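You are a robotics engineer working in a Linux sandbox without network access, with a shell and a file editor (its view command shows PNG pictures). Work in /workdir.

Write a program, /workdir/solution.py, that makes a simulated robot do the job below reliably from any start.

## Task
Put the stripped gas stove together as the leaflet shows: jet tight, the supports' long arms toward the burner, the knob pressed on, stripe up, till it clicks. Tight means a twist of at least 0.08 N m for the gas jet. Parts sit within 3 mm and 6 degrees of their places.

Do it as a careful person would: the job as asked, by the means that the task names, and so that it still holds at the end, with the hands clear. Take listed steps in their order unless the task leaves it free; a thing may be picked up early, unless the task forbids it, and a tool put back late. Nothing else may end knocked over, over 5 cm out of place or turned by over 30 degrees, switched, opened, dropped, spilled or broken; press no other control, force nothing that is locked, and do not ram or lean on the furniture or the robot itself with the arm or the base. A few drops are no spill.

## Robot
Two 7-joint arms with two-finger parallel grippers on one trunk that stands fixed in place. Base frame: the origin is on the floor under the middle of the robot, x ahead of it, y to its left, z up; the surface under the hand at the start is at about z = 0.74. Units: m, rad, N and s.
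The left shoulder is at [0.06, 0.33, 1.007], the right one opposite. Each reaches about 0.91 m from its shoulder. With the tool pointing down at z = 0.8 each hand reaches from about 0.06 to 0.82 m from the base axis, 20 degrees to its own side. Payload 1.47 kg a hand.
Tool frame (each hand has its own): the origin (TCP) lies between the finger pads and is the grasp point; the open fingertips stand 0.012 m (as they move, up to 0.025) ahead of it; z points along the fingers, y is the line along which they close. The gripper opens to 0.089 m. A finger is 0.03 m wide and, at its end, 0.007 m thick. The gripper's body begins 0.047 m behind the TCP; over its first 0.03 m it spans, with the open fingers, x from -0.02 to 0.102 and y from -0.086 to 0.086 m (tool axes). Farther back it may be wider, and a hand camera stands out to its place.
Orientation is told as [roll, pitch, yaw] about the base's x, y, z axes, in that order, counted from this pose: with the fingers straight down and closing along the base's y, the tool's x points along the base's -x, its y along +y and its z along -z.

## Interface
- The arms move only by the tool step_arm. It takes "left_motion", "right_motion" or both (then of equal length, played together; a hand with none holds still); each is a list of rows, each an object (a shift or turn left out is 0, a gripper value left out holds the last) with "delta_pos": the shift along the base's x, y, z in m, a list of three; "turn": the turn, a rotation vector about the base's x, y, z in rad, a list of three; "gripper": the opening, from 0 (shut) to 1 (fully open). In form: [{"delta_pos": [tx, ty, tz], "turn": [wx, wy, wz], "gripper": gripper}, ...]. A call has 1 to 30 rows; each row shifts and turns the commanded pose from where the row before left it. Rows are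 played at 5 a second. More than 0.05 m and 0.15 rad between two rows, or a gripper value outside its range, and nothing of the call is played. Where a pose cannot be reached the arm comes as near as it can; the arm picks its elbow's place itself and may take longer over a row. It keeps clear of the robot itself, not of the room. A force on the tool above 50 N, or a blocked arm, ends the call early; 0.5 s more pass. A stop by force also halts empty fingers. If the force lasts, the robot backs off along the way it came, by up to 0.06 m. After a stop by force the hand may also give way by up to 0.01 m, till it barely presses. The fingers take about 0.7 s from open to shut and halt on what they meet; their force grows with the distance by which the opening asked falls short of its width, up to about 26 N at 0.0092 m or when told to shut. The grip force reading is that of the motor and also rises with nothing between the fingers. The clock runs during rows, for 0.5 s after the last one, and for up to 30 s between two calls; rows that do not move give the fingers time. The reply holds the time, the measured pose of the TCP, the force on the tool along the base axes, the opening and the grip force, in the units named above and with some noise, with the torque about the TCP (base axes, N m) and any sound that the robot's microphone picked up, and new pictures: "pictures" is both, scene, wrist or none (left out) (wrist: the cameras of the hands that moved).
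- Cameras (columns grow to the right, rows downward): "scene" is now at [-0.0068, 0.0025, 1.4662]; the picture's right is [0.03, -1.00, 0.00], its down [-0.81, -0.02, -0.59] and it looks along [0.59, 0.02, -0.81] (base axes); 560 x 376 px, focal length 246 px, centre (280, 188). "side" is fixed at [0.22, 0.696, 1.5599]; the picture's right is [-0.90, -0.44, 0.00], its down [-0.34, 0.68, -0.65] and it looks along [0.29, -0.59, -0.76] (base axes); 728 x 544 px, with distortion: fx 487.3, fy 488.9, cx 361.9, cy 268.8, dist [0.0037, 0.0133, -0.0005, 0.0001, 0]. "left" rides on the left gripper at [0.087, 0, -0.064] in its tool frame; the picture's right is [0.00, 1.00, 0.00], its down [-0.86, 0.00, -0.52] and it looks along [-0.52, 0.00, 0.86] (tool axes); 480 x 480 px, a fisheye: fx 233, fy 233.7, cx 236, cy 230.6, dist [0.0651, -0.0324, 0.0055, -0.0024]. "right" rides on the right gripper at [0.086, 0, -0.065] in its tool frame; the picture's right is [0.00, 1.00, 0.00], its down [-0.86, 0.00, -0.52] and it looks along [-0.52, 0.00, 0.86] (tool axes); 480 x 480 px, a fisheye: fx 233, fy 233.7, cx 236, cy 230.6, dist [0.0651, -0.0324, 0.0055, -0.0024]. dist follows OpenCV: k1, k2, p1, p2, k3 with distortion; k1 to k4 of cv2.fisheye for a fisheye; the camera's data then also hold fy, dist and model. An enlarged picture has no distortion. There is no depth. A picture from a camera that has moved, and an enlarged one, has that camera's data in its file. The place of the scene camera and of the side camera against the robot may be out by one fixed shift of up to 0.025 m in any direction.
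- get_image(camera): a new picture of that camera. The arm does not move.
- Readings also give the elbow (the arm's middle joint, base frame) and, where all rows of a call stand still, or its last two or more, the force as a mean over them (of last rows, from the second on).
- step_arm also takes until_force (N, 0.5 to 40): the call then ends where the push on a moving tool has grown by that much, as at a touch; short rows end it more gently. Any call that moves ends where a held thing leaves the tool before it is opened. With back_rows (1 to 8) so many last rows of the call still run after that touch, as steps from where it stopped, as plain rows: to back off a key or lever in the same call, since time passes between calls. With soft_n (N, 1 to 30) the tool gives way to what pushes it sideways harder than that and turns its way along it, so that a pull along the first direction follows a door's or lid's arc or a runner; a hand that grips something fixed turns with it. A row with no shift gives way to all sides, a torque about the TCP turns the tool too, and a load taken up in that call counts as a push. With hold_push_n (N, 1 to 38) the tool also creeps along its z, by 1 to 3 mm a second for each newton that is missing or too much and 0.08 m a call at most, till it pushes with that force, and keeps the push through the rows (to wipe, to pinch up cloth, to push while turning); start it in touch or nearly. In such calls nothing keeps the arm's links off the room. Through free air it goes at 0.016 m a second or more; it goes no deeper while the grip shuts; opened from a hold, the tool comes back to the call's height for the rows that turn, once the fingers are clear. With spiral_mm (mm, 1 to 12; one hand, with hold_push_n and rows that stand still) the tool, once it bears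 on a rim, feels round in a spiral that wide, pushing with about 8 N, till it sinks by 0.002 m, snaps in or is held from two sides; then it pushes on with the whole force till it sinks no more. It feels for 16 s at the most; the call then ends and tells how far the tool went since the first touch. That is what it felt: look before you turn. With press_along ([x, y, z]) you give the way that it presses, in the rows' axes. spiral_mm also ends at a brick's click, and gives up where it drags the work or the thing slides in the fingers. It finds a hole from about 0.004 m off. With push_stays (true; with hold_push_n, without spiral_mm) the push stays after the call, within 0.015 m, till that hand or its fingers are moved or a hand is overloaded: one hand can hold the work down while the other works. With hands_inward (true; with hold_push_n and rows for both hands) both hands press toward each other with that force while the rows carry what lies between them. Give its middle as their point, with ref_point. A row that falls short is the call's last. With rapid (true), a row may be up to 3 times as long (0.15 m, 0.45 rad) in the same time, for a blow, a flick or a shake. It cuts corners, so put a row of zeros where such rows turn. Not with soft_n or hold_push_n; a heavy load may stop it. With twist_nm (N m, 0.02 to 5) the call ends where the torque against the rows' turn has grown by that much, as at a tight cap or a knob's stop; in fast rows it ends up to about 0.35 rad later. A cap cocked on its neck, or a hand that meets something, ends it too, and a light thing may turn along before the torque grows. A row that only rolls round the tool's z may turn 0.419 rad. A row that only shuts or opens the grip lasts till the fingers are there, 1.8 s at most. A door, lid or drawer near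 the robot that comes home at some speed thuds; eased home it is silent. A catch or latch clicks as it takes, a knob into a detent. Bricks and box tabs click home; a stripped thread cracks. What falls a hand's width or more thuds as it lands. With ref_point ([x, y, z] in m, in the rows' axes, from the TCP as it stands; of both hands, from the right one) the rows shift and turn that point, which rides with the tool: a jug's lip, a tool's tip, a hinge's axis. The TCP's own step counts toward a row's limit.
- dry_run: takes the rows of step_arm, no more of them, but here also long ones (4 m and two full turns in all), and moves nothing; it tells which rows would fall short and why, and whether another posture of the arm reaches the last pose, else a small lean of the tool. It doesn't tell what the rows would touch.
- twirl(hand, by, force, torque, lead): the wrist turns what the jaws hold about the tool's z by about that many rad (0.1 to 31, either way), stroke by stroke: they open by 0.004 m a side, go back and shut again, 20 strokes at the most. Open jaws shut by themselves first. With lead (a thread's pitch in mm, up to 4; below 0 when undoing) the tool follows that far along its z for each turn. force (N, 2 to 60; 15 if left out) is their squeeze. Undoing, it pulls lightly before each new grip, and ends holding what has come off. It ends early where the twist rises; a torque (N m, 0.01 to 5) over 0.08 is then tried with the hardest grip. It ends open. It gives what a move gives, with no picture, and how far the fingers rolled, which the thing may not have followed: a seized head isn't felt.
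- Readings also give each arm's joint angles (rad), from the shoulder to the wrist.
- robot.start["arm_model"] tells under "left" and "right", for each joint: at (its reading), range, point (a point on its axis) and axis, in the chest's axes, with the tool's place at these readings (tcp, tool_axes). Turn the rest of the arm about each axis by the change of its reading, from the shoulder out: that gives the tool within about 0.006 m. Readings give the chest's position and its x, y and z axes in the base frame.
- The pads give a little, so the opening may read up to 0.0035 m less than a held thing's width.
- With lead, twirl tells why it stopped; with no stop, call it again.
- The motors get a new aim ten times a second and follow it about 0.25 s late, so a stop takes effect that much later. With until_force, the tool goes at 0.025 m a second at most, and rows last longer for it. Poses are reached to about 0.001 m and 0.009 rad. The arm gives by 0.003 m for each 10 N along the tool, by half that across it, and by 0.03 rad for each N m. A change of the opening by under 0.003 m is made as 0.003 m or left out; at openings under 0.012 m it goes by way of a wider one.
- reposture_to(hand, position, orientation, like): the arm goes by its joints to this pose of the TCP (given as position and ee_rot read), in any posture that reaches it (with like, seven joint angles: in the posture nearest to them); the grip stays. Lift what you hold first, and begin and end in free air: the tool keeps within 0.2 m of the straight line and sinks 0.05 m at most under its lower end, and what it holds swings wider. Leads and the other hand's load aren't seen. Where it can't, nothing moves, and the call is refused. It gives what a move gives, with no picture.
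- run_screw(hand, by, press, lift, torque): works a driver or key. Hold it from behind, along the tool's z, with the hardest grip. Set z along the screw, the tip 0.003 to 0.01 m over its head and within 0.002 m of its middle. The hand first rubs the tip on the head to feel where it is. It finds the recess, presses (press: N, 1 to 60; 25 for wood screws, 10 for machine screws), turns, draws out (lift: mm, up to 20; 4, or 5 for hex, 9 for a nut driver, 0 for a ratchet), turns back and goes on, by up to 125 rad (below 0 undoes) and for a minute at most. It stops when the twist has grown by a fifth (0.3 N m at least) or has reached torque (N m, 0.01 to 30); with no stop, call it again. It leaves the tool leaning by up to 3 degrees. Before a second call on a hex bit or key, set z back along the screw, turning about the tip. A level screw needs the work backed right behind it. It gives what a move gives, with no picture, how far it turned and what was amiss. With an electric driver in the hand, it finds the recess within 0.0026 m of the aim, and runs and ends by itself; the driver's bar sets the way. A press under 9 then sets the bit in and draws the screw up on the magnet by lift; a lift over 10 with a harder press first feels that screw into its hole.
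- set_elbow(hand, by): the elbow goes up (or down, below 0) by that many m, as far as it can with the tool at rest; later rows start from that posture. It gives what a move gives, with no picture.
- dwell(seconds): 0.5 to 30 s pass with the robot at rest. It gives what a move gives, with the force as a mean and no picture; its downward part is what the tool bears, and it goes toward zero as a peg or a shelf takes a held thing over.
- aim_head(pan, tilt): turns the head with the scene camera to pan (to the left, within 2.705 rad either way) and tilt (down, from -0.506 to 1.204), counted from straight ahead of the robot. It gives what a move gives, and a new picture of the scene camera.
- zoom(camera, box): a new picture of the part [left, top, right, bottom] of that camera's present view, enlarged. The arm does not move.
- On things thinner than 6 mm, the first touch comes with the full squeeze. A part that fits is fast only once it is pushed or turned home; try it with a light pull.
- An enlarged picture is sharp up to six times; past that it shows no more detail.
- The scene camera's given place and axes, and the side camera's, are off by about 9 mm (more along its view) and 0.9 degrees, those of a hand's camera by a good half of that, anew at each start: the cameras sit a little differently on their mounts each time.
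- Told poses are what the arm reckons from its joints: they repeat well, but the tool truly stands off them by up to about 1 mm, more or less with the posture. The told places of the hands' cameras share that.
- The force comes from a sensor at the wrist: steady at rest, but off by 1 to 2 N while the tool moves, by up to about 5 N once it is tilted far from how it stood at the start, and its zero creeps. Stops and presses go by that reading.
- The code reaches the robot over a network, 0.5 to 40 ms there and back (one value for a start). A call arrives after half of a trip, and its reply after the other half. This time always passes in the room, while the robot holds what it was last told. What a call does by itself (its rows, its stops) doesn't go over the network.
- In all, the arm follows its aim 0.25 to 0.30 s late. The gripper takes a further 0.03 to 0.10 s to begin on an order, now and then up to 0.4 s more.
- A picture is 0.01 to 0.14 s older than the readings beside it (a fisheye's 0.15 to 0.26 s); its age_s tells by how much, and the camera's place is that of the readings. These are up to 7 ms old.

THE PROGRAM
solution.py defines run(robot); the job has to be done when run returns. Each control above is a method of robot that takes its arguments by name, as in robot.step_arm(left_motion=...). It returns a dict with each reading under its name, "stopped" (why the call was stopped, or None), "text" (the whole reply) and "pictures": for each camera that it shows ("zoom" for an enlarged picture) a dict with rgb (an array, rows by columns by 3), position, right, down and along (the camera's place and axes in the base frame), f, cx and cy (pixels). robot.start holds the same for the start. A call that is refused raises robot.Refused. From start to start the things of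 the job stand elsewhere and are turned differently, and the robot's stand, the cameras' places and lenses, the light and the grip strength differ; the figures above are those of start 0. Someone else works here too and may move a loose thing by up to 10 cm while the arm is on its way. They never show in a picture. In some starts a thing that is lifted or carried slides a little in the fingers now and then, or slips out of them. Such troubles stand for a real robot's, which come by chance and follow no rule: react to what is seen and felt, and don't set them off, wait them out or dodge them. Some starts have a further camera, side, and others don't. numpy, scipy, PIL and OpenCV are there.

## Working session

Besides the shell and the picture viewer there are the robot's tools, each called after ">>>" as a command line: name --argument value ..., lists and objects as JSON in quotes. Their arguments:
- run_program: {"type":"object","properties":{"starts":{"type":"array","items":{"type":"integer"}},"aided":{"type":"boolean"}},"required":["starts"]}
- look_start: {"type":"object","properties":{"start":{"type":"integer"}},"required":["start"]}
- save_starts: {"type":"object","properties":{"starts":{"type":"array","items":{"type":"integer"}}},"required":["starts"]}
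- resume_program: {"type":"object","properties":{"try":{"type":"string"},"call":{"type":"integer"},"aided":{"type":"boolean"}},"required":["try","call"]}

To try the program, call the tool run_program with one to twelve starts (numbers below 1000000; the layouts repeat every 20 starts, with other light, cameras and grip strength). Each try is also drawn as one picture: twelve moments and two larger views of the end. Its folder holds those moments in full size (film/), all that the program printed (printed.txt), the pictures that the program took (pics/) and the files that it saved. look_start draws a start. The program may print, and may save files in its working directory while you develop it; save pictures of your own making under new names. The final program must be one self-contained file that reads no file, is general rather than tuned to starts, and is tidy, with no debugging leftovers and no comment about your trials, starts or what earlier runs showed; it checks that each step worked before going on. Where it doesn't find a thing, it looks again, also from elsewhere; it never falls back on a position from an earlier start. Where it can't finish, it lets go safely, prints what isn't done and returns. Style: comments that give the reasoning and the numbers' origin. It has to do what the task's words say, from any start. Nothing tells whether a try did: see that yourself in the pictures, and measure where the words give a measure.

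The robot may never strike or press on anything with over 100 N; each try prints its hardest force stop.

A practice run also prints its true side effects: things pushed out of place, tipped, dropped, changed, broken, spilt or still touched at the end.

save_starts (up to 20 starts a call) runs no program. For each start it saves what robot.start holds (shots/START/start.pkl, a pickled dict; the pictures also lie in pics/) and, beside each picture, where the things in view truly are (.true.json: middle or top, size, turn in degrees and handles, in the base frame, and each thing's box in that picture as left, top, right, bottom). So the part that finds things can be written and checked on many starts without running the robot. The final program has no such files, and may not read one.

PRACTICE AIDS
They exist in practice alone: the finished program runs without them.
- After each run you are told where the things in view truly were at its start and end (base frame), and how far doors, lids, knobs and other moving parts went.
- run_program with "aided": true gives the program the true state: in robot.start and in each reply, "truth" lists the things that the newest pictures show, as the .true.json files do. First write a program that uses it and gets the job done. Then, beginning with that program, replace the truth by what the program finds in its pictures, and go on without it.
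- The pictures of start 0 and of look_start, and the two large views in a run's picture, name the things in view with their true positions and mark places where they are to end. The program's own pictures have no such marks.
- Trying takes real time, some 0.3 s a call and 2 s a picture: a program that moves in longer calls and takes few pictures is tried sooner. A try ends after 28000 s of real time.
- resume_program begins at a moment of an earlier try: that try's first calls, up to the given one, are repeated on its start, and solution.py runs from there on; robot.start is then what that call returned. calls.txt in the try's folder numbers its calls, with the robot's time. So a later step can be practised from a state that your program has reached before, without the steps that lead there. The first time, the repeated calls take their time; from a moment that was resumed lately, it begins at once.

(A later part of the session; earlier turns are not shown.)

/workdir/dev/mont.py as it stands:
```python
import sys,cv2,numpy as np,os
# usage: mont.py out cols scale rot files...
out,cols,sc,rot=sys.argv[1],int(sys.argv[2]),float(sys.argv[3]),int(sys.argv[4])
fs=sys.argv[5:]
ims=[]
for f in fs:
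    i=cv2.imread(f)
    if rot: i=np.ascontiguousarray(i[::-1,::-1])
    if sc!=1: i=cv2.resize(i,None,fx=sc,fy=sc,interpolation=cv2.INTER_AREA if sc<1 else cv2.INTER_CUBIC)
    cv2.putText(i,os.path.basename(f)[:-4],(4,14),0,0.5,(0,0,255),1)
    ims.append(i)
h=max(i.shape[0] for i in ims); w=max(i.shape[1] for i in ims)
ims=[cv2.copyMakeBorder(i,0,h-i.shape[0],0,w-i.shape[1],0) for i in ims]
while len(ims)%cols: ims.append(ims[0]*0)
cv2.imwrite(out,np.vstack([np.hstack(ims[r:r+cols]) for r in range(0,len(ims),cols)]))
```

View /workdir/view/m610.png

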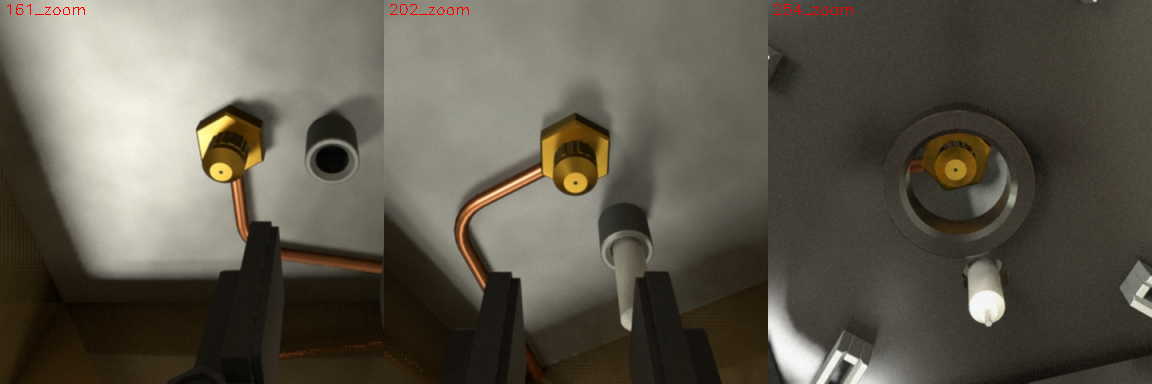

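```bash
cd /workdir; sed -n 40,300p src/a_geom.py; cat src/b1_colour.py
```

```text
def shift(x=0.0, y=0.0, z=0.0):
    return frame(origin=(x, y, z))


def turn(vector):
    return frame(Rotation.from_rotvec(vector).as_matrix())


def flat(x, y, z, yaw=0.0):
    """The pose of something that stands upright."""
    return shift(x, y, z) @ turn(Z * yaw)


def inverse(pose):
    return frame(pose[:3, :3].T, -pose[:3, :3].T @ pose[:3, 3])


def apply(pose, points):
    return np.asarray(points) @ pose[:3, :3].T + pose[:3, 3]


def moved(pose, by):
    """The pose shifted along the base's axes."""
    return frame(origin=by) @ pose


def unit(vectors):
    return vectors / np.maximum(np.linalg.norm(vectors, axis=-1, keepdims=True), 1e-12)


def wrap(angle):
    return (angle + math.pi) % math.tau - math.pi


def yaw_of(pose):
    return math.atan2(pose[1, 0], pose[0, 0])


def turn_between(a, b):
    """The rotation vector, in base axes, that takes pose a to pose b."""
    return Rotation.from_matrix(b[:3, :3] @ a[:3, :3].T).as_rotvec()


def gap(a, b):
    """Distance and angle between two poses."""
    return np.linalg.norm(a[:3, 3] - b[:3, 3]), np.linalg.norm(turn_between(a, b))


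def angle_between(a, b):
    return math.acos(np.clip(unit(a) @ unit(b), -1, 1))


def facing(direction, origin=(0, 0, 0)):
    """A pose whose z axis points that way."""
    z = unit(direction)
    x = unit(np.cross(np.eye(3)[np.abs(z).argmin()], z))
    return frame(np.array([x, np.cross(z, x), z]).T, origin)


def between(a, b, steps):
    """Poses along the straight line from a to b."""
    spin = turn_between(a, b)
    return [frame((turn(spin * s) @ a)[:3, :3], a[:3, 3] * (1 - s) + b[:3, 3] * s) for s in steps]


DOWN = frame(np.diag([-1.0, 1.0, -1.0]))  # the tool at roll = pitch = yaw = 0


# ---------------------------------------------------------------------------
# Kinematics, from the arm model that the robot gives at the start.
# ---------------------------------------------------------------------------

class Chain:
    def __init__(self, start, side):
        model = start["arm_model"][side]
        chest = frame(np.transpose(start["chest axes"]), start["chest position"])
        self.rest = np.array(model["at"])
        self.low, self.high = np.transpose(model["range"])
        self.axes = unit(np.array(model["axis"]) @ chest[:3, :3].T)
        self.points = apply(chest, model["point"])
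        self.tool = chest @ frame(np.transpose(model["tool_axes"]), model["tcp"])
        self.shoulder = self.points[0]

    def forward(self, q):
        """Tool poses, joint axes and joint points for n postures."""
        link = np.tile(np.eye(4), (len(q), 1, 1))
        axes, points = [], []
        for axis, point, angle in zip(self.axes, self.points, (q - self.rest).T):
            axes.append(link[:, :3, :3] @ axis)
            points.append(link[:, :3, :3] @ point + link[:, :3, 3])
            step = np.tile(np.eye(4), (len(q), 1, 1))
            step[:, :3, :3] = Rotation.from_rotvec(angle[:, None] * axis).as_matrix()
            step[:, :3, 3] = point - step[:, :3, :3] @ point
            link = link @ step
        return link @ self.tool, np.stack(axes, 1), np.stack(points, 1)

    def solve(self, poses):
        """Elbow-up postures for these tool poses, and whether each is in comfortable reach."""
        poses = np.asarray(poses)
        aim = poses[:, :3, 3] - 0.2 * poses[:, :3, 2] - self.shoulder
        q = np.tile([0, 0.3, 0, 1.8, 0, 1.5, 0], (len(poses), 1)).astype(float)
        q[:, 0] = np.arctan2(aim[:, 1], aim[:, 0]) * self.axes[0, 2]
        for step in range(30):  # damped least squares, in which a radian of the tool's turn counts as 0.3 m
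            tool, axes, points = self.forward(q)
            spin = Rotation.from_matrix(poses[:, :3, :3] @ tool[:, :3, :3].transpose(0, 2, 1))
            if step == 0:
                # Start the last joint on the side of its 350 degree range that the pose needs.
                quat = spin.as_quat()
                q[:, 6] = wrap(2 * np.arctan2((quat[:, :3] * axes[:, 6]).sum(1), quat[:, 3]))
                continue
            error = np.hstack([poses[:, :3, 3] - tool[:, :3, 3], 0.3 * spin.as_rotvec()])
            jacobian = np.concatenate([np.cross(axes, tool[:, None, :3, 3] - points), 0.3 * axes], 2)
            # The spare freedom keeps the elbow up (joint 3 at zero), and swings it
            # aside only where the last joint would come near its stop.
            over = q[:, 6] - np.clip(q[:, 6], -2.68, 2.68)
            weight = np.full(q.shape, 0.02)
            weight[:, 2], weight[:, 6] = 0.05, 0.02 + 1.0 * (over != 0)
            wish = np.zeros_like(q)
            wish[:, 2], wish[:, 6] = -0.03 * q[:, 2], -over
            normal = jacobian @ jacobian.transpose(0, 2, 1) + 0.01 * weight[:, None] * np.eye(7)
            pull = (jacobian @ error[..., None])[..., 0] + 0.01 * wish * (step < 24)
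            change = np.linalg.solve(normal, pull[..., None])[..., 0]
            q += change / np.maximum(1, np.abs(change).max(1, keepdims=True) / 0.4)
        # The robot solves for its own posture, so ours must leave some way to each stop and to a straight elbow.
        margin = [0.25, 0.25, 0.25, 0.08, 0.25, 0.25, 0.25]
        inside = ((q > self.low + margin) & (q < self.high - margin)).all(1)
        return q, inside & (np.linalg.norm(error, axis=1) < MM) & (q[:, 3] > 0.7)


# ---------------------------------------------------------------------------
# Room for the hand: things are blocks, the hand and forearm a cloud of balls.
# ---------------------------------------------------------------------------

class Block:
    """An upright box in a thing's frame, from limits in mm; round makes it a cylinder."""

    def __init__(self, xs, ys, zs, round=False, pose=None):
        limits = np.array([xs, ys, zs]) * MM
        self.pose = (np.eye(4) if pose is None else pose) @ frame(origin=limits.mean(1))
        self.half = np.abs(limits[:, 1] - limits[:, 0]) / 2
        self.corner = self.half[:2].min() if round else 0.0

    def at(self, pose):
        block = copy.copy(self)
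        block.pose = pose @ self.pose
        return block

    def distance(self, points):
        out = np.abs((points - self.pose[:3, 3]) @ self.pose[:3, :3]) - self.half
        x, y = out[..., 0] + self.corner, out[..., 1] + self.corner
        side = np.hypot(np.maximum(x, 0), np.maximum(y, 0)) + np.minimum(np.maximum(x, y), 0) - self.corner
        top = out[..., 2]
        return np.hypot(np.maximum(side, 0), np.maximum(top, 0)) + np.minimum(np.maximum(side, top), 0)

    def balls(self, pitch):
        """Points on its faces, as balls of no radius."""
        ticks = [np.linspace(-1, 1, 1 + math.ceil(2 * h / pitch)) for h in self.half]
        grid = np.stack(np.meshgrid(*ticks), -1).reshape(-1, 3)
        grid = grid[np.abs(grid).max(1) == 1]
        if self.corner:
            grid[:, :2] /= np.maximum(1, np.hypot(grid[:, 0], grid[:, 1]))[:, None]
        return np.c_[apply(self.pose, grid * self.half), np.zeros(len(grid))]

    def hides(self, eye, points, margin):
        """Whether the lines of sight from the eye to the points pass through it, grown by the margin."""
        start = (eye - self.pose[:3, 3]) @ self.pose[:3, :3]
        way = (points - eye) @ self.pose[:3, :3] + 1e-9
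        near, far = (-self.half - margin - start) / way, (self.half + margin - start) / way
        enter, leave = np.minimum(near, far).max(-1), np.maximum(near, far).min(-1)
        if self.corner:
            a, b = (way[..., :2] ** 2).sum(-1), way[..., :2] @ start[:2]
            root = np.sqrt(np.maximum(b * b - a * (start[:2] @ start[:2] - (self.corner + margin) ** 2), 0))
            enter, leave = np.maximum(enter, (-b - root) / a), np.minimum(leave, (-b + root) / a)
        return (enter < leave) & (enter < 1) & (leave > 0)

    def flanks(self, eye):
        """The two straight edges of a cylinder's outline, as seen from the eye; a cone may show none."""
        x, y, z = apply(inverse(self.pose), eye)
        cosine = (self.corner + self.flare * (self.half[2] - z)) / math.hypot(x, y, 1e-9)
        depths = np.linspace(0.25, 1.75, int(np.clip(self.half[2] / MM, 4, 16))) * self.half[2]
        edges = []
        for side in (-1, 1) if abs(cosine) < 1 else ():
            out = turn(Z * (math.atan2(y, x) + side * math.acos(cosine)))[:3, 0]
            down = self.flare * out - Z
            edges += [[*self.corner * out + self.half[2] * Z + depth * down, *unit(down)] for depth in depths]
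        return placed(self.pose, np.reshape(edges, (-1, 6)))


def cylinder(radius, zs, x=0.0, y=0.0, flare=0.0):
    """With a flare, its outline is that of a cone that widens downward at this slope."""
    block = Block((x - radius, x + radius), (y - radius, y + radius), zs, round=True)
    block.flare = flare
    return block


OPEN = 88.8 * MM


def tip_lead(opening):
    """How far the fingertips stand ahead of the TCP: they swing on 55 mm links, which
    gives the stated 12 mm when open and 25 mm at the most."""
    return math.sqrt((55 * MM) ** 2 - (opening / 2 - 8.9 * MM) ** 2) - 30 * MM


def finger_blocks(opening):
    """Plates, their ribs, the knuckles and the links, in the tool's frame, as measured in pictures."""
    h, tip = opening / 2 / MM, tip_lead(opening) / MM
    blocks = []
    for s in (-1, 1):
        blocks += [Block((-15.5, 15.5), (s * h, s * (h + 7.7)), (tip - 44, tip)),
                   Block((-8, 8), (s * h, s * (h + 14)), (tip - 44, tip - 16)),
                   Block((-19, 19), (s * (h + 1), s * (h + 24)), (tip - 62, tip - 42)),
                   Block((-20, 20), (s * (h / 2), s * (h + 42)), (-80, tip - 60))]
    return blocks


# The gripper's body is as stated; behind it come the camera and the wrist, taken on the large side.
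BODY = [Block((-20, 102), (-45, 45), (-77, -47)), Block((-45, 102), (-55, 55), (-125, -70))]
PALM = Block((-40, 32), (-48, 48), (-130, -47))  # the part of the body that the camera sees
WRIST = cylinder(55, (-320, -110))
FOREARM = 65 * MM  # its radius


def hand_balls(opening):
    """The gripper with its camera and wrist, in the tool's frame."""
    fingers = [block.balls(5 * MM if i % 4 < 2 else 12 * MM) for i, block in enumerate(finger_blocks(opening))]
    wrist = [(0, 0, z, 0.055) for z in np.arange(-0.13, -0.3, -0.03)]
    return np.vstack(fingers + [block.balls(25 * MM) for block in BODY] + [wrist])


def clearance(balls, blocks):
    """For n clouds of balls (x, y, z, radius), the distance to each block, up to 50 mm."""
    room = np.full((len(balls), len(blocks)), 0.05)
    reach = 0.05 + balls[..., 3:]
    low, high = (balls[..., :3] - reach).min(1), (balls[..., :3] + reach).max(1)
    for k, block in enumerate(blocks):
        span = np.abs(block.pose[:3, :3]) @ block.half
        near = ((block.pose[:3, 3] + span > low) & (block.pose[:3, 3] - span < high)).all(1)
        if near.any():
            room[near, k] = np.minimum(0.05, (block.distance(balls[near, :, :3]) - balls[near, :, 3]).min(1))
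    return room


def carried(poses, balls):
    """The cloud of balls at each of n poses."""
    poses = np.asarray(poses)
    points = balls[:, :3] @ poses[:, :3, :3].transpose(0, 2, 1) + poses[:, None, :3, 3]
    return np.concatenate([points, np.broadcast_to(balls[:, 3:], (*points.shape[:2], 1))], 2)


def lowest(pose, balls):
    """The height of the cloud's lowest point at that pose."""
    return apply(pose, balls[:, :3])[:, 2].min()


# ---------------------------------------------------------------------------
# Finding a thing anywhere on the bench: its spots of known colour are slid over
# a wide picture. Colours are logs of ratios to the bench's own wood, which
# cancels each camera's brightness and cast.
# ---------------------------------------------------------------------------

COLOURS = {  # limits of lightness, blue over red and green over red, wide enough for shade and glare
    "wood": ((-0.8, 0.5), (-0.25, 0.2), (-0.08, 0.09)),
    "gold": ((-1.0, 0.7), (-0.4, 0.2), (-0.09, 0.1)),
    "brown": ((-2.2, -0.35), (-0.3, 0.45), (-0.4, 0.04)),
    "bench": ((-1.6, 0.5), (-0.3, 0.33), (-0.3, 0.08)),  # wood or brown
    "black": ((-5, -0.6), (-0.05, 2), (0.0, 1)),
    "grey": ((-1.2, 1.0), (0.2, 2), (0.05, 1)),
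    "white": ((-0.7, 1.2), (0.12, 2), (0.02, 1)),
    "brass": ((-1.8, 0.8), (-3, -0.2), (-0.4, 0.2)),
}


def likenesses(view):
    """For each colour, how much each pixel is like it: 0 to 1."""
    rgb = cv2.GaussianBlur(view.rgb.astype(np.float32), (0, 0), 0.7)
    # In warm light the floor and the hand look woody too, so only the bench's middle is sampled.
    points = grid(0.5, 4 * MM) * [0.6, 1, 0] + [0.6, 0, TABLE]
    columns, rows = view.project(points[view.shows(points)]).astype(int).T
    r, g, b = rgb[rows, columns].T
    woody = rgb[rows, columns][(b > 0.35 * r) & (b < 0.75 * r) & (g > 0.68 * r) & (g < 0.98 * r) & (r > 60)]
    wood = np.median(woody[woody[:, 0] >= np.percentile(woody[:, 0], 30)], 0) if len(woody) else np.full(3, 128)
    r, g, b = np.moveaxis(np.log((rgb + 6) / (wood + 6)), 2, 0)
    features = (((r + g + b) / 3, 0.3), (b - r, 0.2), (g - r, 0.08))
    return {colour: np.prod([np.clip(0.5 + np.minimum(value - low, high - value) / soft, 0, 1)
                             for (value, soft), (low, high) in zip(features, limits)], 0)
            for colour, limits in COLOURS.items()}


def proposals(kind, view, likeness, free, count):
    """The likeliest poses, with scores, among the free pixels around the spot under the camera."""
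    step = float(np.clip(kind.shape.radius / 12, 2 * MM, 4 * MM))
    half = round((0.25 + kind.shape.radius) / step)  # small things are only made out from close by
    pad = math.ceil(max(np.hypot(*spots.T[:2]).max() for spots in kind.shape.spots.values()) / step)
    turns = 1 if kind.ways == 0 else int(np.clip(pad * 3, 24, 90)) // kind.ways
    rasters = {}

    def raster(colour, z):
        """The colour's likeness, and whether it is seen, over the level plane at that height."""
        if (colour, z) not in rasters:
            corner = np.array([*view.eye[:2] - (half + pad) * step, z])
            local = np.array([step * Y, step * X, corner - view.eye]) @ view.camera[:3, :3]
            warp = np.array([[view.focal, 0, view.centre[0]], [0, view.focal, view.centre[1]], [0, 0, 1]]) @ local.T
            rasters[colour, z] = cv2.warpPerspective(
                np.dstack([likeness[colour] * free, free]).astype(np.float32), warp, (2 * (half + pad) + 1,) * 2,
                flags=cv2.INTER_LINEAR | cv2.WARP_INVERSE_MAP)
        return rasters[colour, z]

    best, yaws = np.zeros((2, 2 * half + 1, 2 * half + 1), np.float32)
    for yaw in np.arange(turns) * math.tau / turns / max(1, kind.ways):
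        score = 1.0
        for colour, spots in kind.shape.spots.items():
            total = np.zeros((*best.shape, 2), np.float32)
            for x, y, z in apply(flat(0, 0, TABLE + kind.height, yaw), spots):
                i, j = pad + round(x / step), pad + round(y / step)
                total += raster(colour, round(z, 3))[i:i + len(best), j:j + len(best)]
            score = score * total[..., 0] / np.maximum(total[..., 1], 0.8 * len(spots))
        yaws[score > best] = yaw
        best = np.maximum(best, score)
    for _ in range(count):
        i, j = np.unravel_index(best.argmax(), best.shape)
        place = view.eye[:2] + (np.array([i, j]) - half) * step
        yield float(best[i, j]), flat(*place, TABLE + kind.height, float(yaws[i, j]))
        cv2.circle(best, (int(j), int(i)), max(6, pad // 2), 0, -1)
```

>>> run_program --starts '[612,613,614,615,616,617,618,619,700,702,704,707]'

```text
start 612: the program ran to its end; ended at 919 s after 604 calls; force stops 0; side effects: none; picture: runs/048_start612/film.png
truly, at the start (base frame, m): stripped gas stove middle [0.513, 0.166, 0.779], turned -180.0 degrees; spark igniter middle [0.421, 0.396, 0.78], turned -83.0 degrees; drip pan middle [0.667, 0.524, 0.754], turned -6.0 degrees; burner cup middle [0.483, -0.173, 0.766], turned -111.0 degrees; burner crown middle [0.404, 0.53, 0.756], turned -83.0 degrees; burner cap middle [0.493, -0.263, 0.748], turned 75.0 degrees; canister bay cover middle [0.542, -0.045, 0.753], turned -90.0 degrees; pan support middle [0.591, -0.146, 0.775], turned -102.0 degrees; pan support middle [0.63, -0.155, 0.775], turned -102.0 degrees; pan support middle [0.669, -0.163, 0.775], turned -102.0 degrees; pan support middle [0.708, -0.172, 0.775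], turned -102.0 degrees; gas jet middle [0.415, 0.446, 0.757], turned -83.0 degrees; gas knob middle [0.383, -0.148, 0.768], turned -111.0 degrees; knob rest middle [0.388, -0.15, 0.746], turned -111.0 degrees; support rack middle [0.648, -0.166, 0.751], turned -102.0 degrees; heat cover middle [0.592, -0.45, 0.751], turned -90.0 degrees
truly, at the end (base frame, m): stripped gas stove middle [0.513, 0.166, 0.779], turned -180.0 degrees; spark igniter middle [0.493, 0.16, 0.794], turned -111.0 degrees; drip pan middle [0.534, 0.16, 0.807], turned -180.0 degrees; burner cup middle [0.534, 0.16, 0.795], turned -85.0 degrees; burner crown middle [0.534, 0.16, 0.823], turned -129.0 degrees; burner cap middle [0.535, 0.16, 0.833], turned 65.0 degrees; canister bay cover middle [0.382, 0.16, 0.823], turned -180.0 degrees; pan support middle [0.475, 0.219, 0.823], turned 135.0 degrees; pan support middle [0.594, 0.22, 0.823], turned 46.0 degrees; pan support middle [0.475, 0.1, 0.823], turned -135.0 degrees; pan support middle [0.594, 0.102, 0.823], turned -45.0 degrees; gas jet middle [0.534, 0.16, 0.779], turned -51.0 degrees; gas knob middle [0.386, 0.307, 0.781], turned -180.0 degrees; burner parts board middle [0.412, 0.471, 0.753], turned -83.0 degrees; upper baking plate middle [0.42, -0.607, 0.766], turned -90.0 degrees; heat cover middle [0.592, -0.45, 0.751], turned -90.0 degrees
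The stove is together.

start 613: the program ran to its end; ended at 959 s after 624 calls; force stops 0; side effects: none; picture: runs/048_start613/film.png
truly, at the start (base frame, m): stripped gas stove middle [0.531, 0.24, 0.779], turned -90.0 degrees; spark igniter middle [0.382, 0.465, 0.78], turned -90.0 degrees; drip pan middle [0.601, 0.57, 0.754], turned -108.0 degrees; burner cup middle [0.775, -0.024, 0.766], turned 81.0 degrees; burner crown middle [0.382, 0.6, 0.756], turned -90.0 degrees; burner cap middle [0.341, 0.15, 0.748], turned 111.0 degrees; canister bay cover middle [0.564, -0.005, 0.753], turned -86.0 degrees; pan support middle [0.47, -0.142, 0.775], turned -86.0 degrees; pan support middle [0.51, -0.139, 0.775], turned -86.0 degrees; pan support middle [0.55, -0.136, 0.775], turned -86.0 degrees; pan support middle [0.59, -0.133, 0.775], turned -86.0 degrees; gas jet middle [0.382, 0.515, 0.757], turned -90.0 degrees; gas knob middle [0.371, -0.03, 0.768], turned -82.0 degrees; support rack middle [0.531, -0.145, 0.751], turned -86.0 degrees; knob rest middle [0.376, -0.029, 0.746], turned -82.0 degrees; heat cover middle [0.592, -0.4, 0.751], turned -90.0 degrees
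truly, at the end (base frame, m): stripped gas stove middle [0.529, 0.239, 0.779], turned -90.0 degrees; spark igniter middle [0.536, 0.219, 0.794], turned -103.0 degrees; drip pan middle [0.536, 0.261, 0.807], turned -90.0 degrees; burner cup middle [0.536, 0.261, 0.795], turned 133.0 degrees; burner crown middle [0.536, 0.261, 0.823], turned -152.0 degrees; burner cap middle [0.535, 0.261, 0.833], turned -158.0 degrees; canister bay cover middle [0.536, 0.107, 0.823], turned -90.0 degrees; pan support middle [0.477, 0.32, 0.823], turned 135.0 degrees; pan support middle [0.596, 0.32, 0.823], turned 45.0 degrees; pan support middle [0.596, 0.201, 0.823], turned -45.0 degrees; pan support middle [0.477, 0.202, 0.823], turned -135.0 degrees; gas jet middle [0.535, 0.26, 0.779], turned 137.0 degrees; gas knob middle [0.387, 0.114, 0.781], turned -90.0 degrees; burner parts board middle [0.382, 0.54, 0.753], turned -90.0 degrees; upper baking plate middle [0.42, -0.557, 0.766], turned -90.0 degrees; heat cover middle [0.592, -0.4, 0.751], turned -90.0 degrees
The stove is together.

start 614: the program ran to its end; ended at 985 s after 647 calls; force stops 0; side effects: none; picture: runs/048_start614/film.png
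truly, at the start (base frame, m): stripped gas stove middle [0.531, 0.14, 0.779], turned -90.0 degrees; spark igniter middle [0.379, 0.375, 0.78], turned -92.0 degrees; drip pan middle [0.611, 0.463, 0.754], turned -174.0 degrees; burner cup middle [0.374, -0.375, 0.766], turned -33.0 degrees; burner crown middle [0.383, 0.51, 0.756], turned -92.0 degrees; burner cap middle [0.611, -0.349, 0.748], turned 23.0 degrees; canister bay cover middle [0.554, -0.115, 0.753], turned -90.0 degrees; pan support middle [0.525, -0.224, 0.775], turned -91.0 degrees; pan support middle [0.565, -0.225, 0.775], turned -91.0 degrees; pan support middle [0.605, -0.225, 0.775], turned -91.0 degrees; pan support middle [0.645, -0.226, 0.775], turned -91.0 degrees; gas jet middle [0.38, 0.425, 0.757], turned -92.0 degrees; gas knob middle [0.352, -0.138, 0.768], turned -96.0 degrees; knob rest middle [0.358, -0.139, 0.746], turned -96.0 degrees; support rack middle [0.585, -0.232, 0.751], turned -91.0 degrees; heat cover middle [0.592, -0.5, 0.751], turned -90.0 degrees
truly, at the end (base frame, m): stripped gas stove middle [0.53, 0.14, 0.779], turned -90.0 degrees; spark igniter middle [0.536, 0.12, 0.794], turned -109.0 degrees; drip pan middle [0.537, 0.161, 0.807], turned -90.0 degrees; burner cup middle [0.537, 0.162, 0.795], turned 28.0 degrees; burner crown middle [0.537, 0.162, 0.823], turned -141.0 degrees; burner cap middle [0.537, 0.162, 0.833], turned 83.0 degrees; canister bay cover middle [0.537, 0.008, 0.823], turned -90.0 degrees; pan support middle [0.478, 0.22, 0.823], turned 135.0 degrees; pan support middle [0.596, 0.22, 0.823], turned 45.0 degrees; pan support middle [0.478, 0.102, 0.823], turned -135.0 degrees; pan support middle [0.596, 0.102, 0.823], turned -45.0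 degrees; gas jet middle [0.536, 0.161, 0.779], turned -105.0 degrees; gas knob middle [0.388, 0.014, 0.781], turned -90.0 degrees; burner parts board middle [0.381, 0.45, 0.753], turned -92.0 degrees; upper baking plate middle [0.42, -0.657, 0.766], turned -90.0 degrees; heat cover middle [0.592, -0.5, 0.751], turned -90.0 degrees
The stove is together.

start 615: the program ran to its end; ended at 1625 s after 1069 calls; force stops 0; side effects: none; picture: runs/048_start615/film.png
truly, at the start (base frame, m): stripped gas stove middle [0.431, 0.19, 0.779], turned -90.0 degrees; spark igniter middle [0.285, 0.447, 0.78], turned -87.0 degrees; drip pan middle [0.472, 0.508, 0.754], turned -172.0 degrees; burner cup middle [0.351, -0.326, 0.766], turned -20.0 degrees; burner crown middle [0.277, 0.582, 0.756], turned -87.0 degrees; burner cap middle [0.265, -0.203, 0.748], turned 81.0 degrees; canister bay cover middle [0.5, -0.036, 0.753], turned -87.0 degrees; pan support middle [0.506, -0.181, 0.775], turned -93.0 degrees; pan support middle [0.545, -0.183, 0.775], turned -93.0 degrees; pan support middle [0.585, -0.186, 0.775], turned -93.0 degrees; pan support middle [0.625, -0.188, 0.775], turned -93.0 degrees; gas jet middle [0.282, 0.497, 0.757], turned -87.0 degrees; gas knob middle [0.351, -0.183, 0.768], turned -79.0 degrees; knob rest middle [0.356, -0.182, 0.746], turned -79.0 degrees; support rack middle [0.565, -0.191, 0.751], turned -93.0 degrees; heat cover middle [0.492, -0.45, 0.751], turned -90.0 degrees
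truly, at the end (base frame, m): stripped gas stove middle [0.431, 0.19, 0.779], turned -90.0 degrees; spark igniter middle [0.437, 0.171, 0.794], turned -149.0 degrees; drip pan middle [0.438, 0.211, 0.807], turned -90.0 degrees; burner cup middle [0.437, 0.212, 0.795], turned 149.0 degrees; burner crown middle [0.438, 0.212, 0.823], turned -149.0 degrees; burner cap middle [0.438, 0.212, 0.833], turned 106.0 degrees; canister bay cover middle [0.438, 0.059, 0.823], turned -90.0 degrees; pan support middle [0.378, 0.271, 0.823], turned 135.0 degrees; pan support middle [0.497, 0.271, 0.823], turned 45.0 degrees; pan support middle [0.378, 0.152, 0.823], turned -135.0 degrees; pan support middle [0.497, 0.153, 0.823], turned -45.0 degrees; gas jet middle [0.437, 0.211, 0.779], turned -109.0 degrees; gas knob middle [0.289, 0.064, 0.781], turned -90.0 degrees; burner parts board middle [0.281, 0.522, 0.753], turned -87.0 degrees; upper baking plate middle [0.32, -0.607, 0.766], turned -90.0 degrees; heat cover middle [0.492, -0.45, 0.751], turned -90.0 degrees
Looking again: the drip pan slipped from the fingers.
Looking again: the cup slipped from the fingers.
Looking again: the fingers met something on their way to the cup.
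Looking again: the left hand didn't get there.
Looking again: the cover has moved.
Looking again: the cover slipped from the fingers.
The stove is together.

start 616: the program ran to its end; ended at 911 s after 612 calls; force stops 0; side effects: none; picture: runs/048_start616/film.png
truly, at the start (base frame, m): stripped gas stove middle [0.531, 0.19, 0.779], turned -90.0 degrees; spark igniter middle [0.377, 0.442, 0.78], turned -88.0 degrees; drip pan middle [0.588, 0.514, 0.754], turned 158.0 degrees; burner cup middle [0.497, -0.082, 0.766], turned 167.0 degrees; burner crown middle [0.371, 0.577, 0.756], turned -88.0 degrees; burner cap middle [0.468, -0.174, 0.748], turned 15.0 degrees; canister bay cover middle [0.727, -0.02, 0.753], turned -180.0 degrees; pan support middle [0.55, -0.208, 0.775], turned -97.0 degrees; pan support middle [0.59, -0.212, 0.775], turned -97.0 degrees; pan support middle [0.63, -0.217, 0.775], turned -97.0 degrees; pan support middle [0.669, -0.222, 0.775], turned -97.0 degrees; gas jet middle [0.375, 0.492, 0.757], turned -88.0 degrees; gas knob middle [0.382, -0.038, 0.768], turned -124.0 degrees; knob rest middle [0.387, -0.041, 0.746], turned -124.0 degrees; burner parts board middle [0.374, 0.517, 0.753], turned -88.0 degrees; support rack middle [0.609, -0.222, 0.751], turned -97.0 degrees
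truly, at the end (base frame, m): stripped gas stove middle [0.53, 0.19, 0.779], turned -90.0 degrees; spark igniter middle [0.537, 0.17, 0.794], turned -117.0 degrees; drip pan middle [0.536, 0.212, 0.807], turned -90.0 degrees; burner cup middle [0.537, 0.211, 0.795], turned -161.0 degrees; burner crown middle [0.538, 0.211, 0.823], turned -129.0 degrees; burner cap middle [0.538, 0.211, 0.833], turned 44.0 degrees; canister bay cover middle [0.537, 0.057, 0.823], turned -90.0 degrees; pan support middle [0.477, 0.271, 0.823], turned 135.0 degrees; pan support middle [0.596, 0.271, 0.823], turned 45.0 degrees; pan support middle [0.477, 0.153, 0.823], turned -135.0 degrees; pan support middle [0.596, 0.152, 0.823], turned -45.0 degrees; gas jet middle [0.536, 0.211, 0.779], turned -102.0 degrees; gas knob middle [0.388, 0.064, 0.781], turned -90.0 degrees; burner parts board middle [0.374, 0.517, 0.753], turned -88.0 degrees; upper baking plate middle [0.42, -0.607, 0.766], turned -90.0 degrees; heat cover middle [0.592, -0.45, 0.751], turned -90.0 degrees
The stove is together.

start 617: the program ran to its end; ended at 976 s after 647 calls; force stops 0; side effects: none; picture: runs/048_start617/film.png
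truly, at the start (base frame, m): stripped gas stove middle [0.531, 0.14, 0.779], turned -90.0 degrees; spark igniter middle [0.4, 0.388, 0.78], turned -85.0 degrees; drip pan middle [0.611, 0.451, 0.754], turned -173.0 degrees; burner cup middle [0.687, -0.361, 0.766], turned 160.0 degrees; burner crown middle [0.388, 0.522, 0.756], turned -85.0 degrees; burner cap middle [0.462, -0.311, 0.748], turned -40.0 degrees; canister bay cover middle [0.553, -0.104, 0.753], turned -84.0 degrees; pan support middle [0.656, -0.24, 0.775], turned -73.0 degrees; pan support middle [0.695, -0.228, 0.775], turned -73.0 degrees; pan support middle [0.733, -0.217, 0.775], turned -73.0 degrees; pan support middle [0.771, -0.206, 0.775], turned -73.0 degrees; gas jet middle [0.396, 0.438, 0.757], turned -85.0 degrees; gas knob middle [0.421, -0.205, 0.768], turned -76.0 degrees; knob rest middle [0.426, -0.204, 0.746], turned -76.0 degrees; heat cover middle [0.592, -0.5, 0.751], turned -90.0 degrees; upper baking plate middle [0.42, -0.657, 0.766], turned -90.0 degrees
truly, at the end (base frame, m): stripped gas stove middle [0.53, 0.139, 0.779], turned -90.0 degrees; spark igniter middle [0.536, 0.119, 0.794], turned -115.0 degrees; drip pan middle [0.536, 0.16, 0.807], turned -90.0 degrees; burner cup middle [0.536, 0.161, 0.795], turned -156.0 degrees; burner crown middle [0.537, 0.16, 0.823], turned -131.0 degrees; burner cap middle [0.537, 0.161, 0.833], turned 10.0 degrees; canister bay cover middle [0.537, 0.007, 0.823], turned -90.0 degrees; pan support middle [0.477, 0.22, 0.823], turned 135.0 degrees; pan support middle [0.477, 0.101, 0.823], turned -135.0 degrees; pan support middle [0.595, 0.22, 0.823], turned 46.0 degrees; pan support middle [0.595, 0.102, 0.823], turned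 -44.0 degrees; gas jet middle [0.536, 0.16, 0.779], turned -115.0 degrees; gas knob middle [0.388, 0.013, 0.781], turned -90.0 degrees; burner parts board middle [0.394, 0.462, 0.753], turned -85.0 degrees; upper baking plate middle [0.42, -0.657, 0.766], turned -90.0 degrees; knob rest middle [0.426, -0.204, 0.746], turned -76.0 degrees
The stove is together.

start 618: the program ran to its end; ended at 1814 s after 1197 calls; force stops 0; side effects: none; picture: runs/048_start618/film.png
truly, at the start (base frame, m): stripped gas stove middle [0.466, 0.141, 0.779], turned -7.0 degrees; spark igniter middle [0.32, 0.38, 0.78], turned -95.0 degrees; drip pan middle [0.533, 0.459, 0.754], turned -90.0 degrees; burner cup middle [0.757, -0.154, 0.766], turned -46.0 degrees; burner crown middle [0.331, 0.514, 0.756], turned -95.0 degrees; burner cap middle [0.351, -0.384, 0.748], turned -20.0 degrees; canister bay cover middle [0.525, -0.077, 0.753], turned -87.0 degrees; pan support middle [0.487, -0.245, 0.775], turned -62.0 degrees; pan support middle [0.522, -0.226, 0.775], turned -62.0 degrees; pan support middle [0.557, -0.207, 0.775], turned -62.0 degrees; pan support middle [0.592, -0.188, 0.775], turned -62.0 degrees; gas jet middle [0.325, 0.429, 0.757], turned -95.0 degrees; gas knob middle [0.406, -0.194, 0.768], turned -97.0 degrees; support rack middle [0.543, -0.223, 0.751], turned -62.0 degrees; knob rest middle [0.412, -0.195, 0.746], turned -97.0 degrees; heat cover middle [0.542, -0.5, 0.751], turned -90.0 degrees
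truly, at the end (base frame, m): stripped gas stove middle [0.465, 0.141, 0.779], turned -7.0 degrees; spark igniter middle [0.486, 0.145, 0.794], turned -116.0 degrees; drip pan middle [0.446, 0.149, 0.807], turned -7.0 degrees; burner cup middle [0.446, 0.149, 0.795], turned 52.0 degrees; burner crown middle [0.446, 0.149, 0.823], turned -99.0 degrees; burner cap middle [0.445, 0.15, 0.833], turned 77.0 degrees; canister bay cover middle [0.598, 0.131, 0.823], turned 173.0 degrees; pan support middle [0.393, 0.215, 0.823], turned 128.0 degrees; pan support middle [0.512, 0.201, 0.823], turned 38.0 degrees; pan support middle [0.498, 0.083, 0.823], turned -52.0 degrees; pan support middle [0.379, 0.097, 0.823], turned -142.0 degrees; gas jet middle [0.445, 0.149, 0.779], turned -58.0 degrees; gas knob middle [0.574, -0.015, 0.781], turned -7.0 degrees; burner parts board middle [0.327, 0.454, 0.753], turned -95.0 degrees; upper baking plate middle [0.37, -0.657, 0.766], turned -90.0 degrees; heat cover middle [0.542, -0.5, 0.751], turned -90.0 degrees
Looking again: the cover has moved.
Looking again: the knob doesn't go in.
Looking again: the knob slipped from the fingers.
Looking again: the knob didn't click home.
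The stove is together.

start 619: the program ran to its end; ended at 1036 s after 693 calls; force stops 0; side effects: none; picture: runs/048_start619/film.png
truly, at the start (base frame, m): stripped gas stove middle [0.531, 0.09, 0.779], turned -90.0 degrees; spark igniter middle [0.376, 0.337, 0.78], turned -86.0 degrees; drip pan middle [0.584, 0.412, 0.754], turned -70.0 degrees; burner cup middle [0.451, -0.233, 0.766], turned -102.0 degrees; burner crown middle [0.367, 0.471, 0.756], turned -86.0 degrees; burner cap middle [0.338, -0.048, 0.748], turned -77.0 degrees; canister bay cover middle [0.525, -0.132, 0.753], turned -90.0 degrees; pan support middle [0.574, -0.247, 0.775], turned -93.0 degrees; pan support middle [0.614, -0.249, 0.775], turned -93.0 degrees; pan support middle [0.654, -0.251, 0.775], turned -93.0 degrees; pan support middle [0.694, -0.252, 0.775], turned -93.0 degrees; gas jet middle [0.373, 0.387, 0.757], turned -86.0 degrees; gas knob middle [0.36, -0.234, 0.768], turned -94.0 degrees; knob rest middle [0.365, -0.234, 0.746], turned -94.0 degrees; burner parts board middle [0.371, 0.412, 0.753], turned -86.0 degrees; support rack middle [0.634, -0.257, 0.751], turned -93.0 degrees
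truly, at the end (base frame, m): stripped gas stove middle [0.531, 0.09, 0.779], turned -90.0 degrees; spark igniter middle [0.537, 0.07, 0.794], turned -86.0 degrees; drip pan middle [0.538, 0.111, 0.807], turned -90.0 degrees; burner cup middle [0.537, 0.111, 0.795], turned -25.0 degrees; burner crown middle [0.537, 0.11, 0.823], turned -142.0 degrees; burner cap middle [0.537, 0.111, 0.833], turned -9.0 degrees; canister bay cover middle [0.538, -0.043, 0.823], turned -90.0 degrees; pan support middle [0.478, 0.171, 0.823], turned 135.0 degrees; pan support middle [0.478, 0.052, 0.823], turned -135.0 degrees; pan support middle [0.597, 0.051, 0.823], turned -45.0 degrees; pan support middle [0.597, 0.17, 0.823], turned 45.0 degrees; gas jet middle [0.537, 0.111, 0.779], turned -115.0 degrees; gas knob middle [0.389, -0.036, 0.781], turned -90.0 degrees; burner parts board middle [0.371, 0.412, 0.753], turned -86.0 degrees; upper baking plate middle [0.42, -0.707, 0.766], turned -90.0 degrees; knob rest middle [0.365, -0.234, 0.746], turned -95.0 degrees
Looking again: the cup has moved.
The stove is together.

start 700: the program ran to its end; ended at 959 s after 626 calls; force stops 0; side effects: none; picture: runs/048_start700/film.png
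truly, at the start (base frame, m): stripped gas stove middle [0.498, 0.086, 0.779], turned -174.0 degrees; spark igniter middle [0.364, 0.331, 0.78], turned -95.0 degrees; drip pan middle [0.605, 0.433, 0.754], turned -88.0 degrees; burner cup middle [0.735, -0.249, 0.766], turned 24.0 degrees; burner crown middle [0.375, 0.466, 0.756], turned -95.0 degrees; burner cap middle [0.566, -0.394, 0.748], turned -78.0 degrees; canister bay cover middle [0.543, -0.129, 0.753], turned -90.0 degrees; pan support middle [0.463, -0.253, 0.775], turned -82.0 degrees; pan support middle [0.503, -0.248, 0.775], turned -82.0 degrees; pan support middle [0.542, -0.242, 0.775], turned -82.0 degrees; pan support middle [0.582, -0.237, 0.775], turned -82.0 degrees; gas jet middle [0.368, 0.381, 0.757], turned -95.0 degrees; gas knob middle [0.387, -0.246, 0.768], turned -70.0 degrees; knob rest middle [0.393, -0.244, 0.746], turned -70.0 degrees; support rack middle [0.523, -0.252, 0.751], turned -82.0 degrees; heat cover middle [0.592, -0.55, 0.751], turned -90.0 degrees
truly, at the end (base frame, m): stripped gas stove middle [0.498, 0.086, 0.779], turned -174.0 degrees; spark igniter middle [0.479, 0.078, 0.794], turned -103.0 degrees; drip pan middle [0.52, 0.083, 0.807], turned -174.0 degrees; burner cup middle [0.52, 0.083, 0.795], turned 14.0 degrees; burner crown middle [0.52, 0.083, 0.823], turned 146.0 degrees; burner cap middle [0.52, 0.083, 0.833], turned -62.0 degrees; canister bay cover middle [0.368, 0.068, 0.823], turned 6.0 degrees; pan support middle [0.454, 0.136, 0.823], turned 141.0 degrees; pan support middle [0.467, 0.018, 0.823], turned -129.0 degrees; pan support middle [0.585, 0.03, 0.823], turned -39.0 degrees; pan support middle [0.573, 0.148, 0.823], turned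 51.0 degrees; gas jet middle [0.52, 0.082, 0.779], turned -45.0 degrees; gas knob middle [0.358, 0.215, 0.781], turned -174.0 degrees; burner parts board middle [0.37, 0.406, 0.753], turned -95.0 degrees; upper baking plate middle [0.42, -0.707, 0.766], turned -90.0 degrees; knob rest middle [0.393, -0.244, 0.746], turned -70.0 degrees
The stove is together.

start 702: the program ran to its end; ended at 937 s after 628 calls; force stops 0; side effects: none; picture: runs/048_start702/film.png
truly, at the start (base frame, m): stripped gas stove middle [0.481, 0.19, 0.779], turned -90.0 degrees; spark igniter middle [0.328, 0.429, 0.78], turned -98.0 degrees; drip pan middle [0.614, 0.499, 0.754], turned 85.0 degrees; burner cup middle [0.622, -0.291, 0.766], turned -5.0 degrees; burner crown middle [0.348, 0.562, 0.756], turned -98.0 degrees; burner cap middle [0.284, 0.045, 0.748], turned -56.0 degrees; canister bay cover middle [0.515, -0.051, 0.753], turned -90.0 degrees; pan support middle [0.423, -0.149, 0.775], turned -93.0 degrees; pan support middle [0.463, -0.152, 0.775], turned -93.0 degrees; pan support middle [0.503, -0.154, 0.775], turned -93.0 degrees; pan support middle [0.543, -0.156, 0.775], turned -93.0 degrees; gas jet middle [0.335, 0.478, 0.757], turned -98.0 degrees; gas knob middle [0.307, -0.164, 0.768], turned -64.0 degrees; support rack middle [0.482, -0.16, 0.751], turned -93.0 degrees; knob rest middle [0.312, -0.162, 0.746], turned -64.0 degrees; heat cover middle [0.542, -0.45, 0.751], turned -90.0 degrees
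truly, at the end (base frame, m): stripped gas stove middle [0.479, 0.19, 0.779], turned -90.0 degrees; spark igniter middle [0.485, 0.17, 0.794], turned -144.0 degrees; drip pan middle [0.485, 0.211, 0.807], turned -90.0 degrees; burner cup middle [0.486, 0.211, 0.795], turned 53.0 degrees; burner crown middle [0.486, 0.211, 0.823], turned -156.0 degrees; burner cap middle [0.486, 0.212, 0.833], turned 8.0 degrees; canister bay cover middle [0.486, 0.057, 0.823], turned -90.0 degrees; pan support middle [0.545, 0.152, 0.823], turned -45.0 degrees; pan support middle [0.426, 0.152, 0.823], turned -135.0 degrees; pan support middle [0.545, 0.27, 0.823], turned 45.0 degrees; pan support middle [0.426, 0.271, 0.823], turned 135.0 degrees; gas jet middle [0.485, 0.211, 0.779], turned -105.0 degrees; gas knob middle [0.337, 0.064, 0.781], turned -90.0 degrees; burner parts board middle [0.339, 0.503, 0.753], turned -98.0 degrees; upper baking plate middle [0.37, -0.607, 0.766], turned -90.0 degrees; heat cover middle [0.542, -0.45, 0.751], turned -90.0 degrees
The stove is together.

start 704: the program ran to its end; ended at 1105 s after 719 calls; force stops 0; side effects: none; picture: runs/048_start704/film.png
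truly, at the start (base frame, m): stripped gas stove middle [0.581, 0.136, 0.779], turned -175.0 degrees; spark igniter middle [0.521, 0.363, 0.78], turned -94.0 degrees; drip pan middle [0.727, 0.45, 0.754], turned -109.0 degrees; burner cup middle [0.631, -0.351, 0.766], turned 173.0 degrees; burner crown middle [0.53, 0.498, 0.756], turned -94.0 degrees; burner cap middle [0.606, -0.257, 0.748], turned -37.0 degrees; canister bay cover middle [0.602, -0.088, 0.753], turned -90.0 degrees; pan support middle [0.735, -0.201, 0.775], turned -111.0 degrees; pan support middle [0.773, -0.215, 0.775], turned -111.0 degrees; pan support middle [0.81, -0.229, 0.775], turned -111.0 degrees; pan support middle [0.848, -0.243, 0.775], turned -111.0 degrees; gas jet middle [0.524, 0.413, 0.757], turned -94.0 degrees; gas knob middle [0.474, -0.197, 0.768], turned -72.0 degrees; knob rest middle [0.479, -0.195, 0.746], turned -72.0 degrees; upper baking plate middle [0.52, -0.657, 0.766], turned -90.0 degrees; heat cover middle [0.692, -0.5, 0.751], turned -90.0 degrees
truly, at the end (base frame, m): stripped gas stove middle [0.581, 0.136, 0.779], turned -175.0 degrees; spark igniter middle [0.561, 0.129, 0.794], turned -148.0 degrees; drip pan middle [0.602, 0.132, 0.807], turned -175.0 degrees; burner cup middle [0.603, 0.132, 0.795], turned -179.0 degrees; burner crown middle [0.603, 0.131, 0.823], turned -80.0 degrees; burner cap middle [0.603, 0.132, 0.833], turned -31.0 degrees; canister bay cover middle [0.451, 0.12, 0.823], turned 5.0 degrees; pan support middle [0.538, 0.186, 0.823], turned 140.0 degrees; pan support middle [0.657, 0.196, 0.823], turned 50.0 degrees; pan support middle [0.548, 0.068, 0.823], turned -130.0 degrees; pan support middle [0.666, 0.078,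 0.823], turned -40.0 degrees; gas jet middle [0.603, 0.132, 0.779], turned -39.0 degrees; gas knob middle [0.444, 0.268, 0.781], turned -175.0 degrees; burner parts board middle [0.526, 0.438, 0.753], turned -94.0 degrees; upper baking plate middle [0.52, -0.657, 0.766], turned -90.0 degrees
Looking again: the fingers met something on their way to the drip pan.
The stove is together.

start 707: the program ran to its end; ended at 914 s after 631 calls; force stops 0; side effects: none; picture: runs/048_start707/film.png
truly, at the start (base frame, m): stripped gas stove middle [0.481, 0.19, 0.779], turned -90.0 degrees; spark igniter middle [0.334, 0.415, 0.78], turned -90.0 degrees; drip pan middle [0.527, 0.496, 0.754], turned -88.0 degrees; burner cup middle [0.354, -0.287, 0.766], turned 6.0 degrees; burner crown middle [0.334, 0.55, 0.756], turned -90.0 degrees; burner cap middle [0.454, -0.229, 0.748], turned -163.0 degrees; canister bay cover middle [0.699, -0.061, 0.753], turned -90.0 degrees; pan support middle [0.533, -0.192, 0.775], turned -86.0 degrees; pan support middle [0.573, -0.189, 0.775], turned -86.0 degrees; pan support middle [0.613, -0.186, 0.775], turned -86.0 degrees; pan support middle [0.653, -0.183, 0.775], turned -86.0 degrees; gas jet middle [0.334, 0.465, 0.757], turned -90.0 degrees; gas knob middle [0.347, -0.158, 0.768], turned -108.0 degrees; knob rest middle [0.352, -0.16, 0.746], turned -108.0 degrees; support rack middle [0.594, -0.195, 0.751], turned -86.0 degrees; heat cover middle [0.542, -0.45, 0.751], turned -90.0 degrees
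truly, at the end (base frame, m): stripped gas stove middle [0.48, 0.19, 0.779], turned -90.0 degrees; spark igniter middle [0.486, 0.17, 0.794], turned -105.0 degrees; drip pan middle [0.486, 0.211, 0.807], turned -90.0 degrees; burner cup middle [0.486, 0.211, 0.795], turned 56.0 degrees; burner crown middle [0.486, 0.21, 0.823], turned -139.0 degrees; burner cap middle [0.485, 0.211, 0.833], turned -120.0 degrees; canister bay cover middle [0.486, 0.058, 0.823], turned -90.0 degrees; pan support middle [0.426, 0.27, 0.823], turned 135.0 degrees; pan support middle [0.545, 0.27, 0.823], turned 45.0 degrees; pan support middle [0.427, 0.152, 0.823], turned -135.0 degrees; pan support middle [0.545, 0.152, 0.823], turned -45.0 degrees; gas jet middle [0.486, 0.211, 0.779], turned 138.0 degrees; gas knob middle [0.337, 0.064, 0.781], turned -90.0 degrees; burner parts board middle [0.334, 0.49, 0.753], turned -90.0 degrees; upper baking plate middle [0.37, -0.607, 0.766], turned -90.0 degrees; heat cover middle [0.542, -0.45, 0.751], turned -90.0 degrees
The stove is together.
```

```bash
cd /workdir; P=runs/048_start618/pics; ls $P | grep png | sort -n | tail -48 | tr '\n' ' '; F=$(ls $P | grep -E "(left|right).png" | sort -n | tail -6 | sed "s#^#$P/#"); python3 dev/mont.py view/m618.png 3 1 0 $F; cmp solution.py sol_v9_clean.py && cmp solution.py runs/048_start618/solution.py && echo same; grep -h "Looking again" runs/04[678]_*/printed.txt | sort | uniq -c | sort -rn; grep -l slipped runs/04[678]_*/printed.txt | wc -l; grep -L "Looking" runs/04[678]_*/printed.txt | wc -l; grep -h -i "warning\|Stopped\|parked" runs/04[678]_*/printed.txt
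```

```text
882_zoom.png 887_zoom.png 891_zoom.png 902_zoom.png 908_zoom.png 914_zoom.png 920_zoom.png 926_zoom.png 932_zoom.png 938_zoom.png 945_zoom.png 951_zoom.png 1034_zoom.png 1035_zoom.png 1044_zoom.png 1048_zoom.png 1052_zoom.png 1058_zoom.png 1059_zoom.png 1064_zoom.png 1068_zoom.png 1078_zoom.png 1147_right.png 1148_zoom.png 1153_zoom.png 1157_zoom.png 1161_right.png 1162_zoom.png 1167_zoom.png 1171_zoom.png 1180_left.png 1181_zoom.png 1186_zoom.png 1190_zoom.png 1200_right.png 1201_zoom.png 1207_zoom.png 1211_zoom.png 1215_right.png 1216_zoom.png 1222_zoom.png 1226_zoom.png 1235_left.png 1236_zoom.png 1242_left.png 1243_zoom.png 1247_left.png 1248_zoom.png same
      4 Looking again: the cup has moved.
      4 Looking again: the cover has moved.
      3 Looking again: the support slipped from the fingers.
      3 Looking again: the cover slipped from the fingers.
      3 Looking again: the cap slipped from the fingers.
      2 Looking again: the knob slipped from the fingers.
      2 Looking again: the drip pan slipped from the fingers.
      2 Looking again: the cup slipped from the fingers.
      2 Looking again: the crown slipped from the fingers.
      2 Looking again: the cap met no seat.
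      2 Looking again: no hand can bring the knob from there to its place.
      1 Looking again: the support met no seat.
      1 Looking again: the support has moved.
      1 Looking again: the support doesn't sit in its place.
      1 Looking again: the stove has moved.
      1 Looking again: the left hand didn't get there.
      1 Looking again: the knob doesn't go in.
      1 Looking again: the knob didn't click home.
      1 Looking again: the fingers met something on their way to the jet.
      1 Looking again: the fingers met something on their way to the drip pan.
      1 Looking again: the fingers met something on their way to the cup.
      1 Looking again: the drip pan isn't as it was.
      1 Looking again: the drip pan has moved.
      1 Looking again: the cap has moved.
8
16
```

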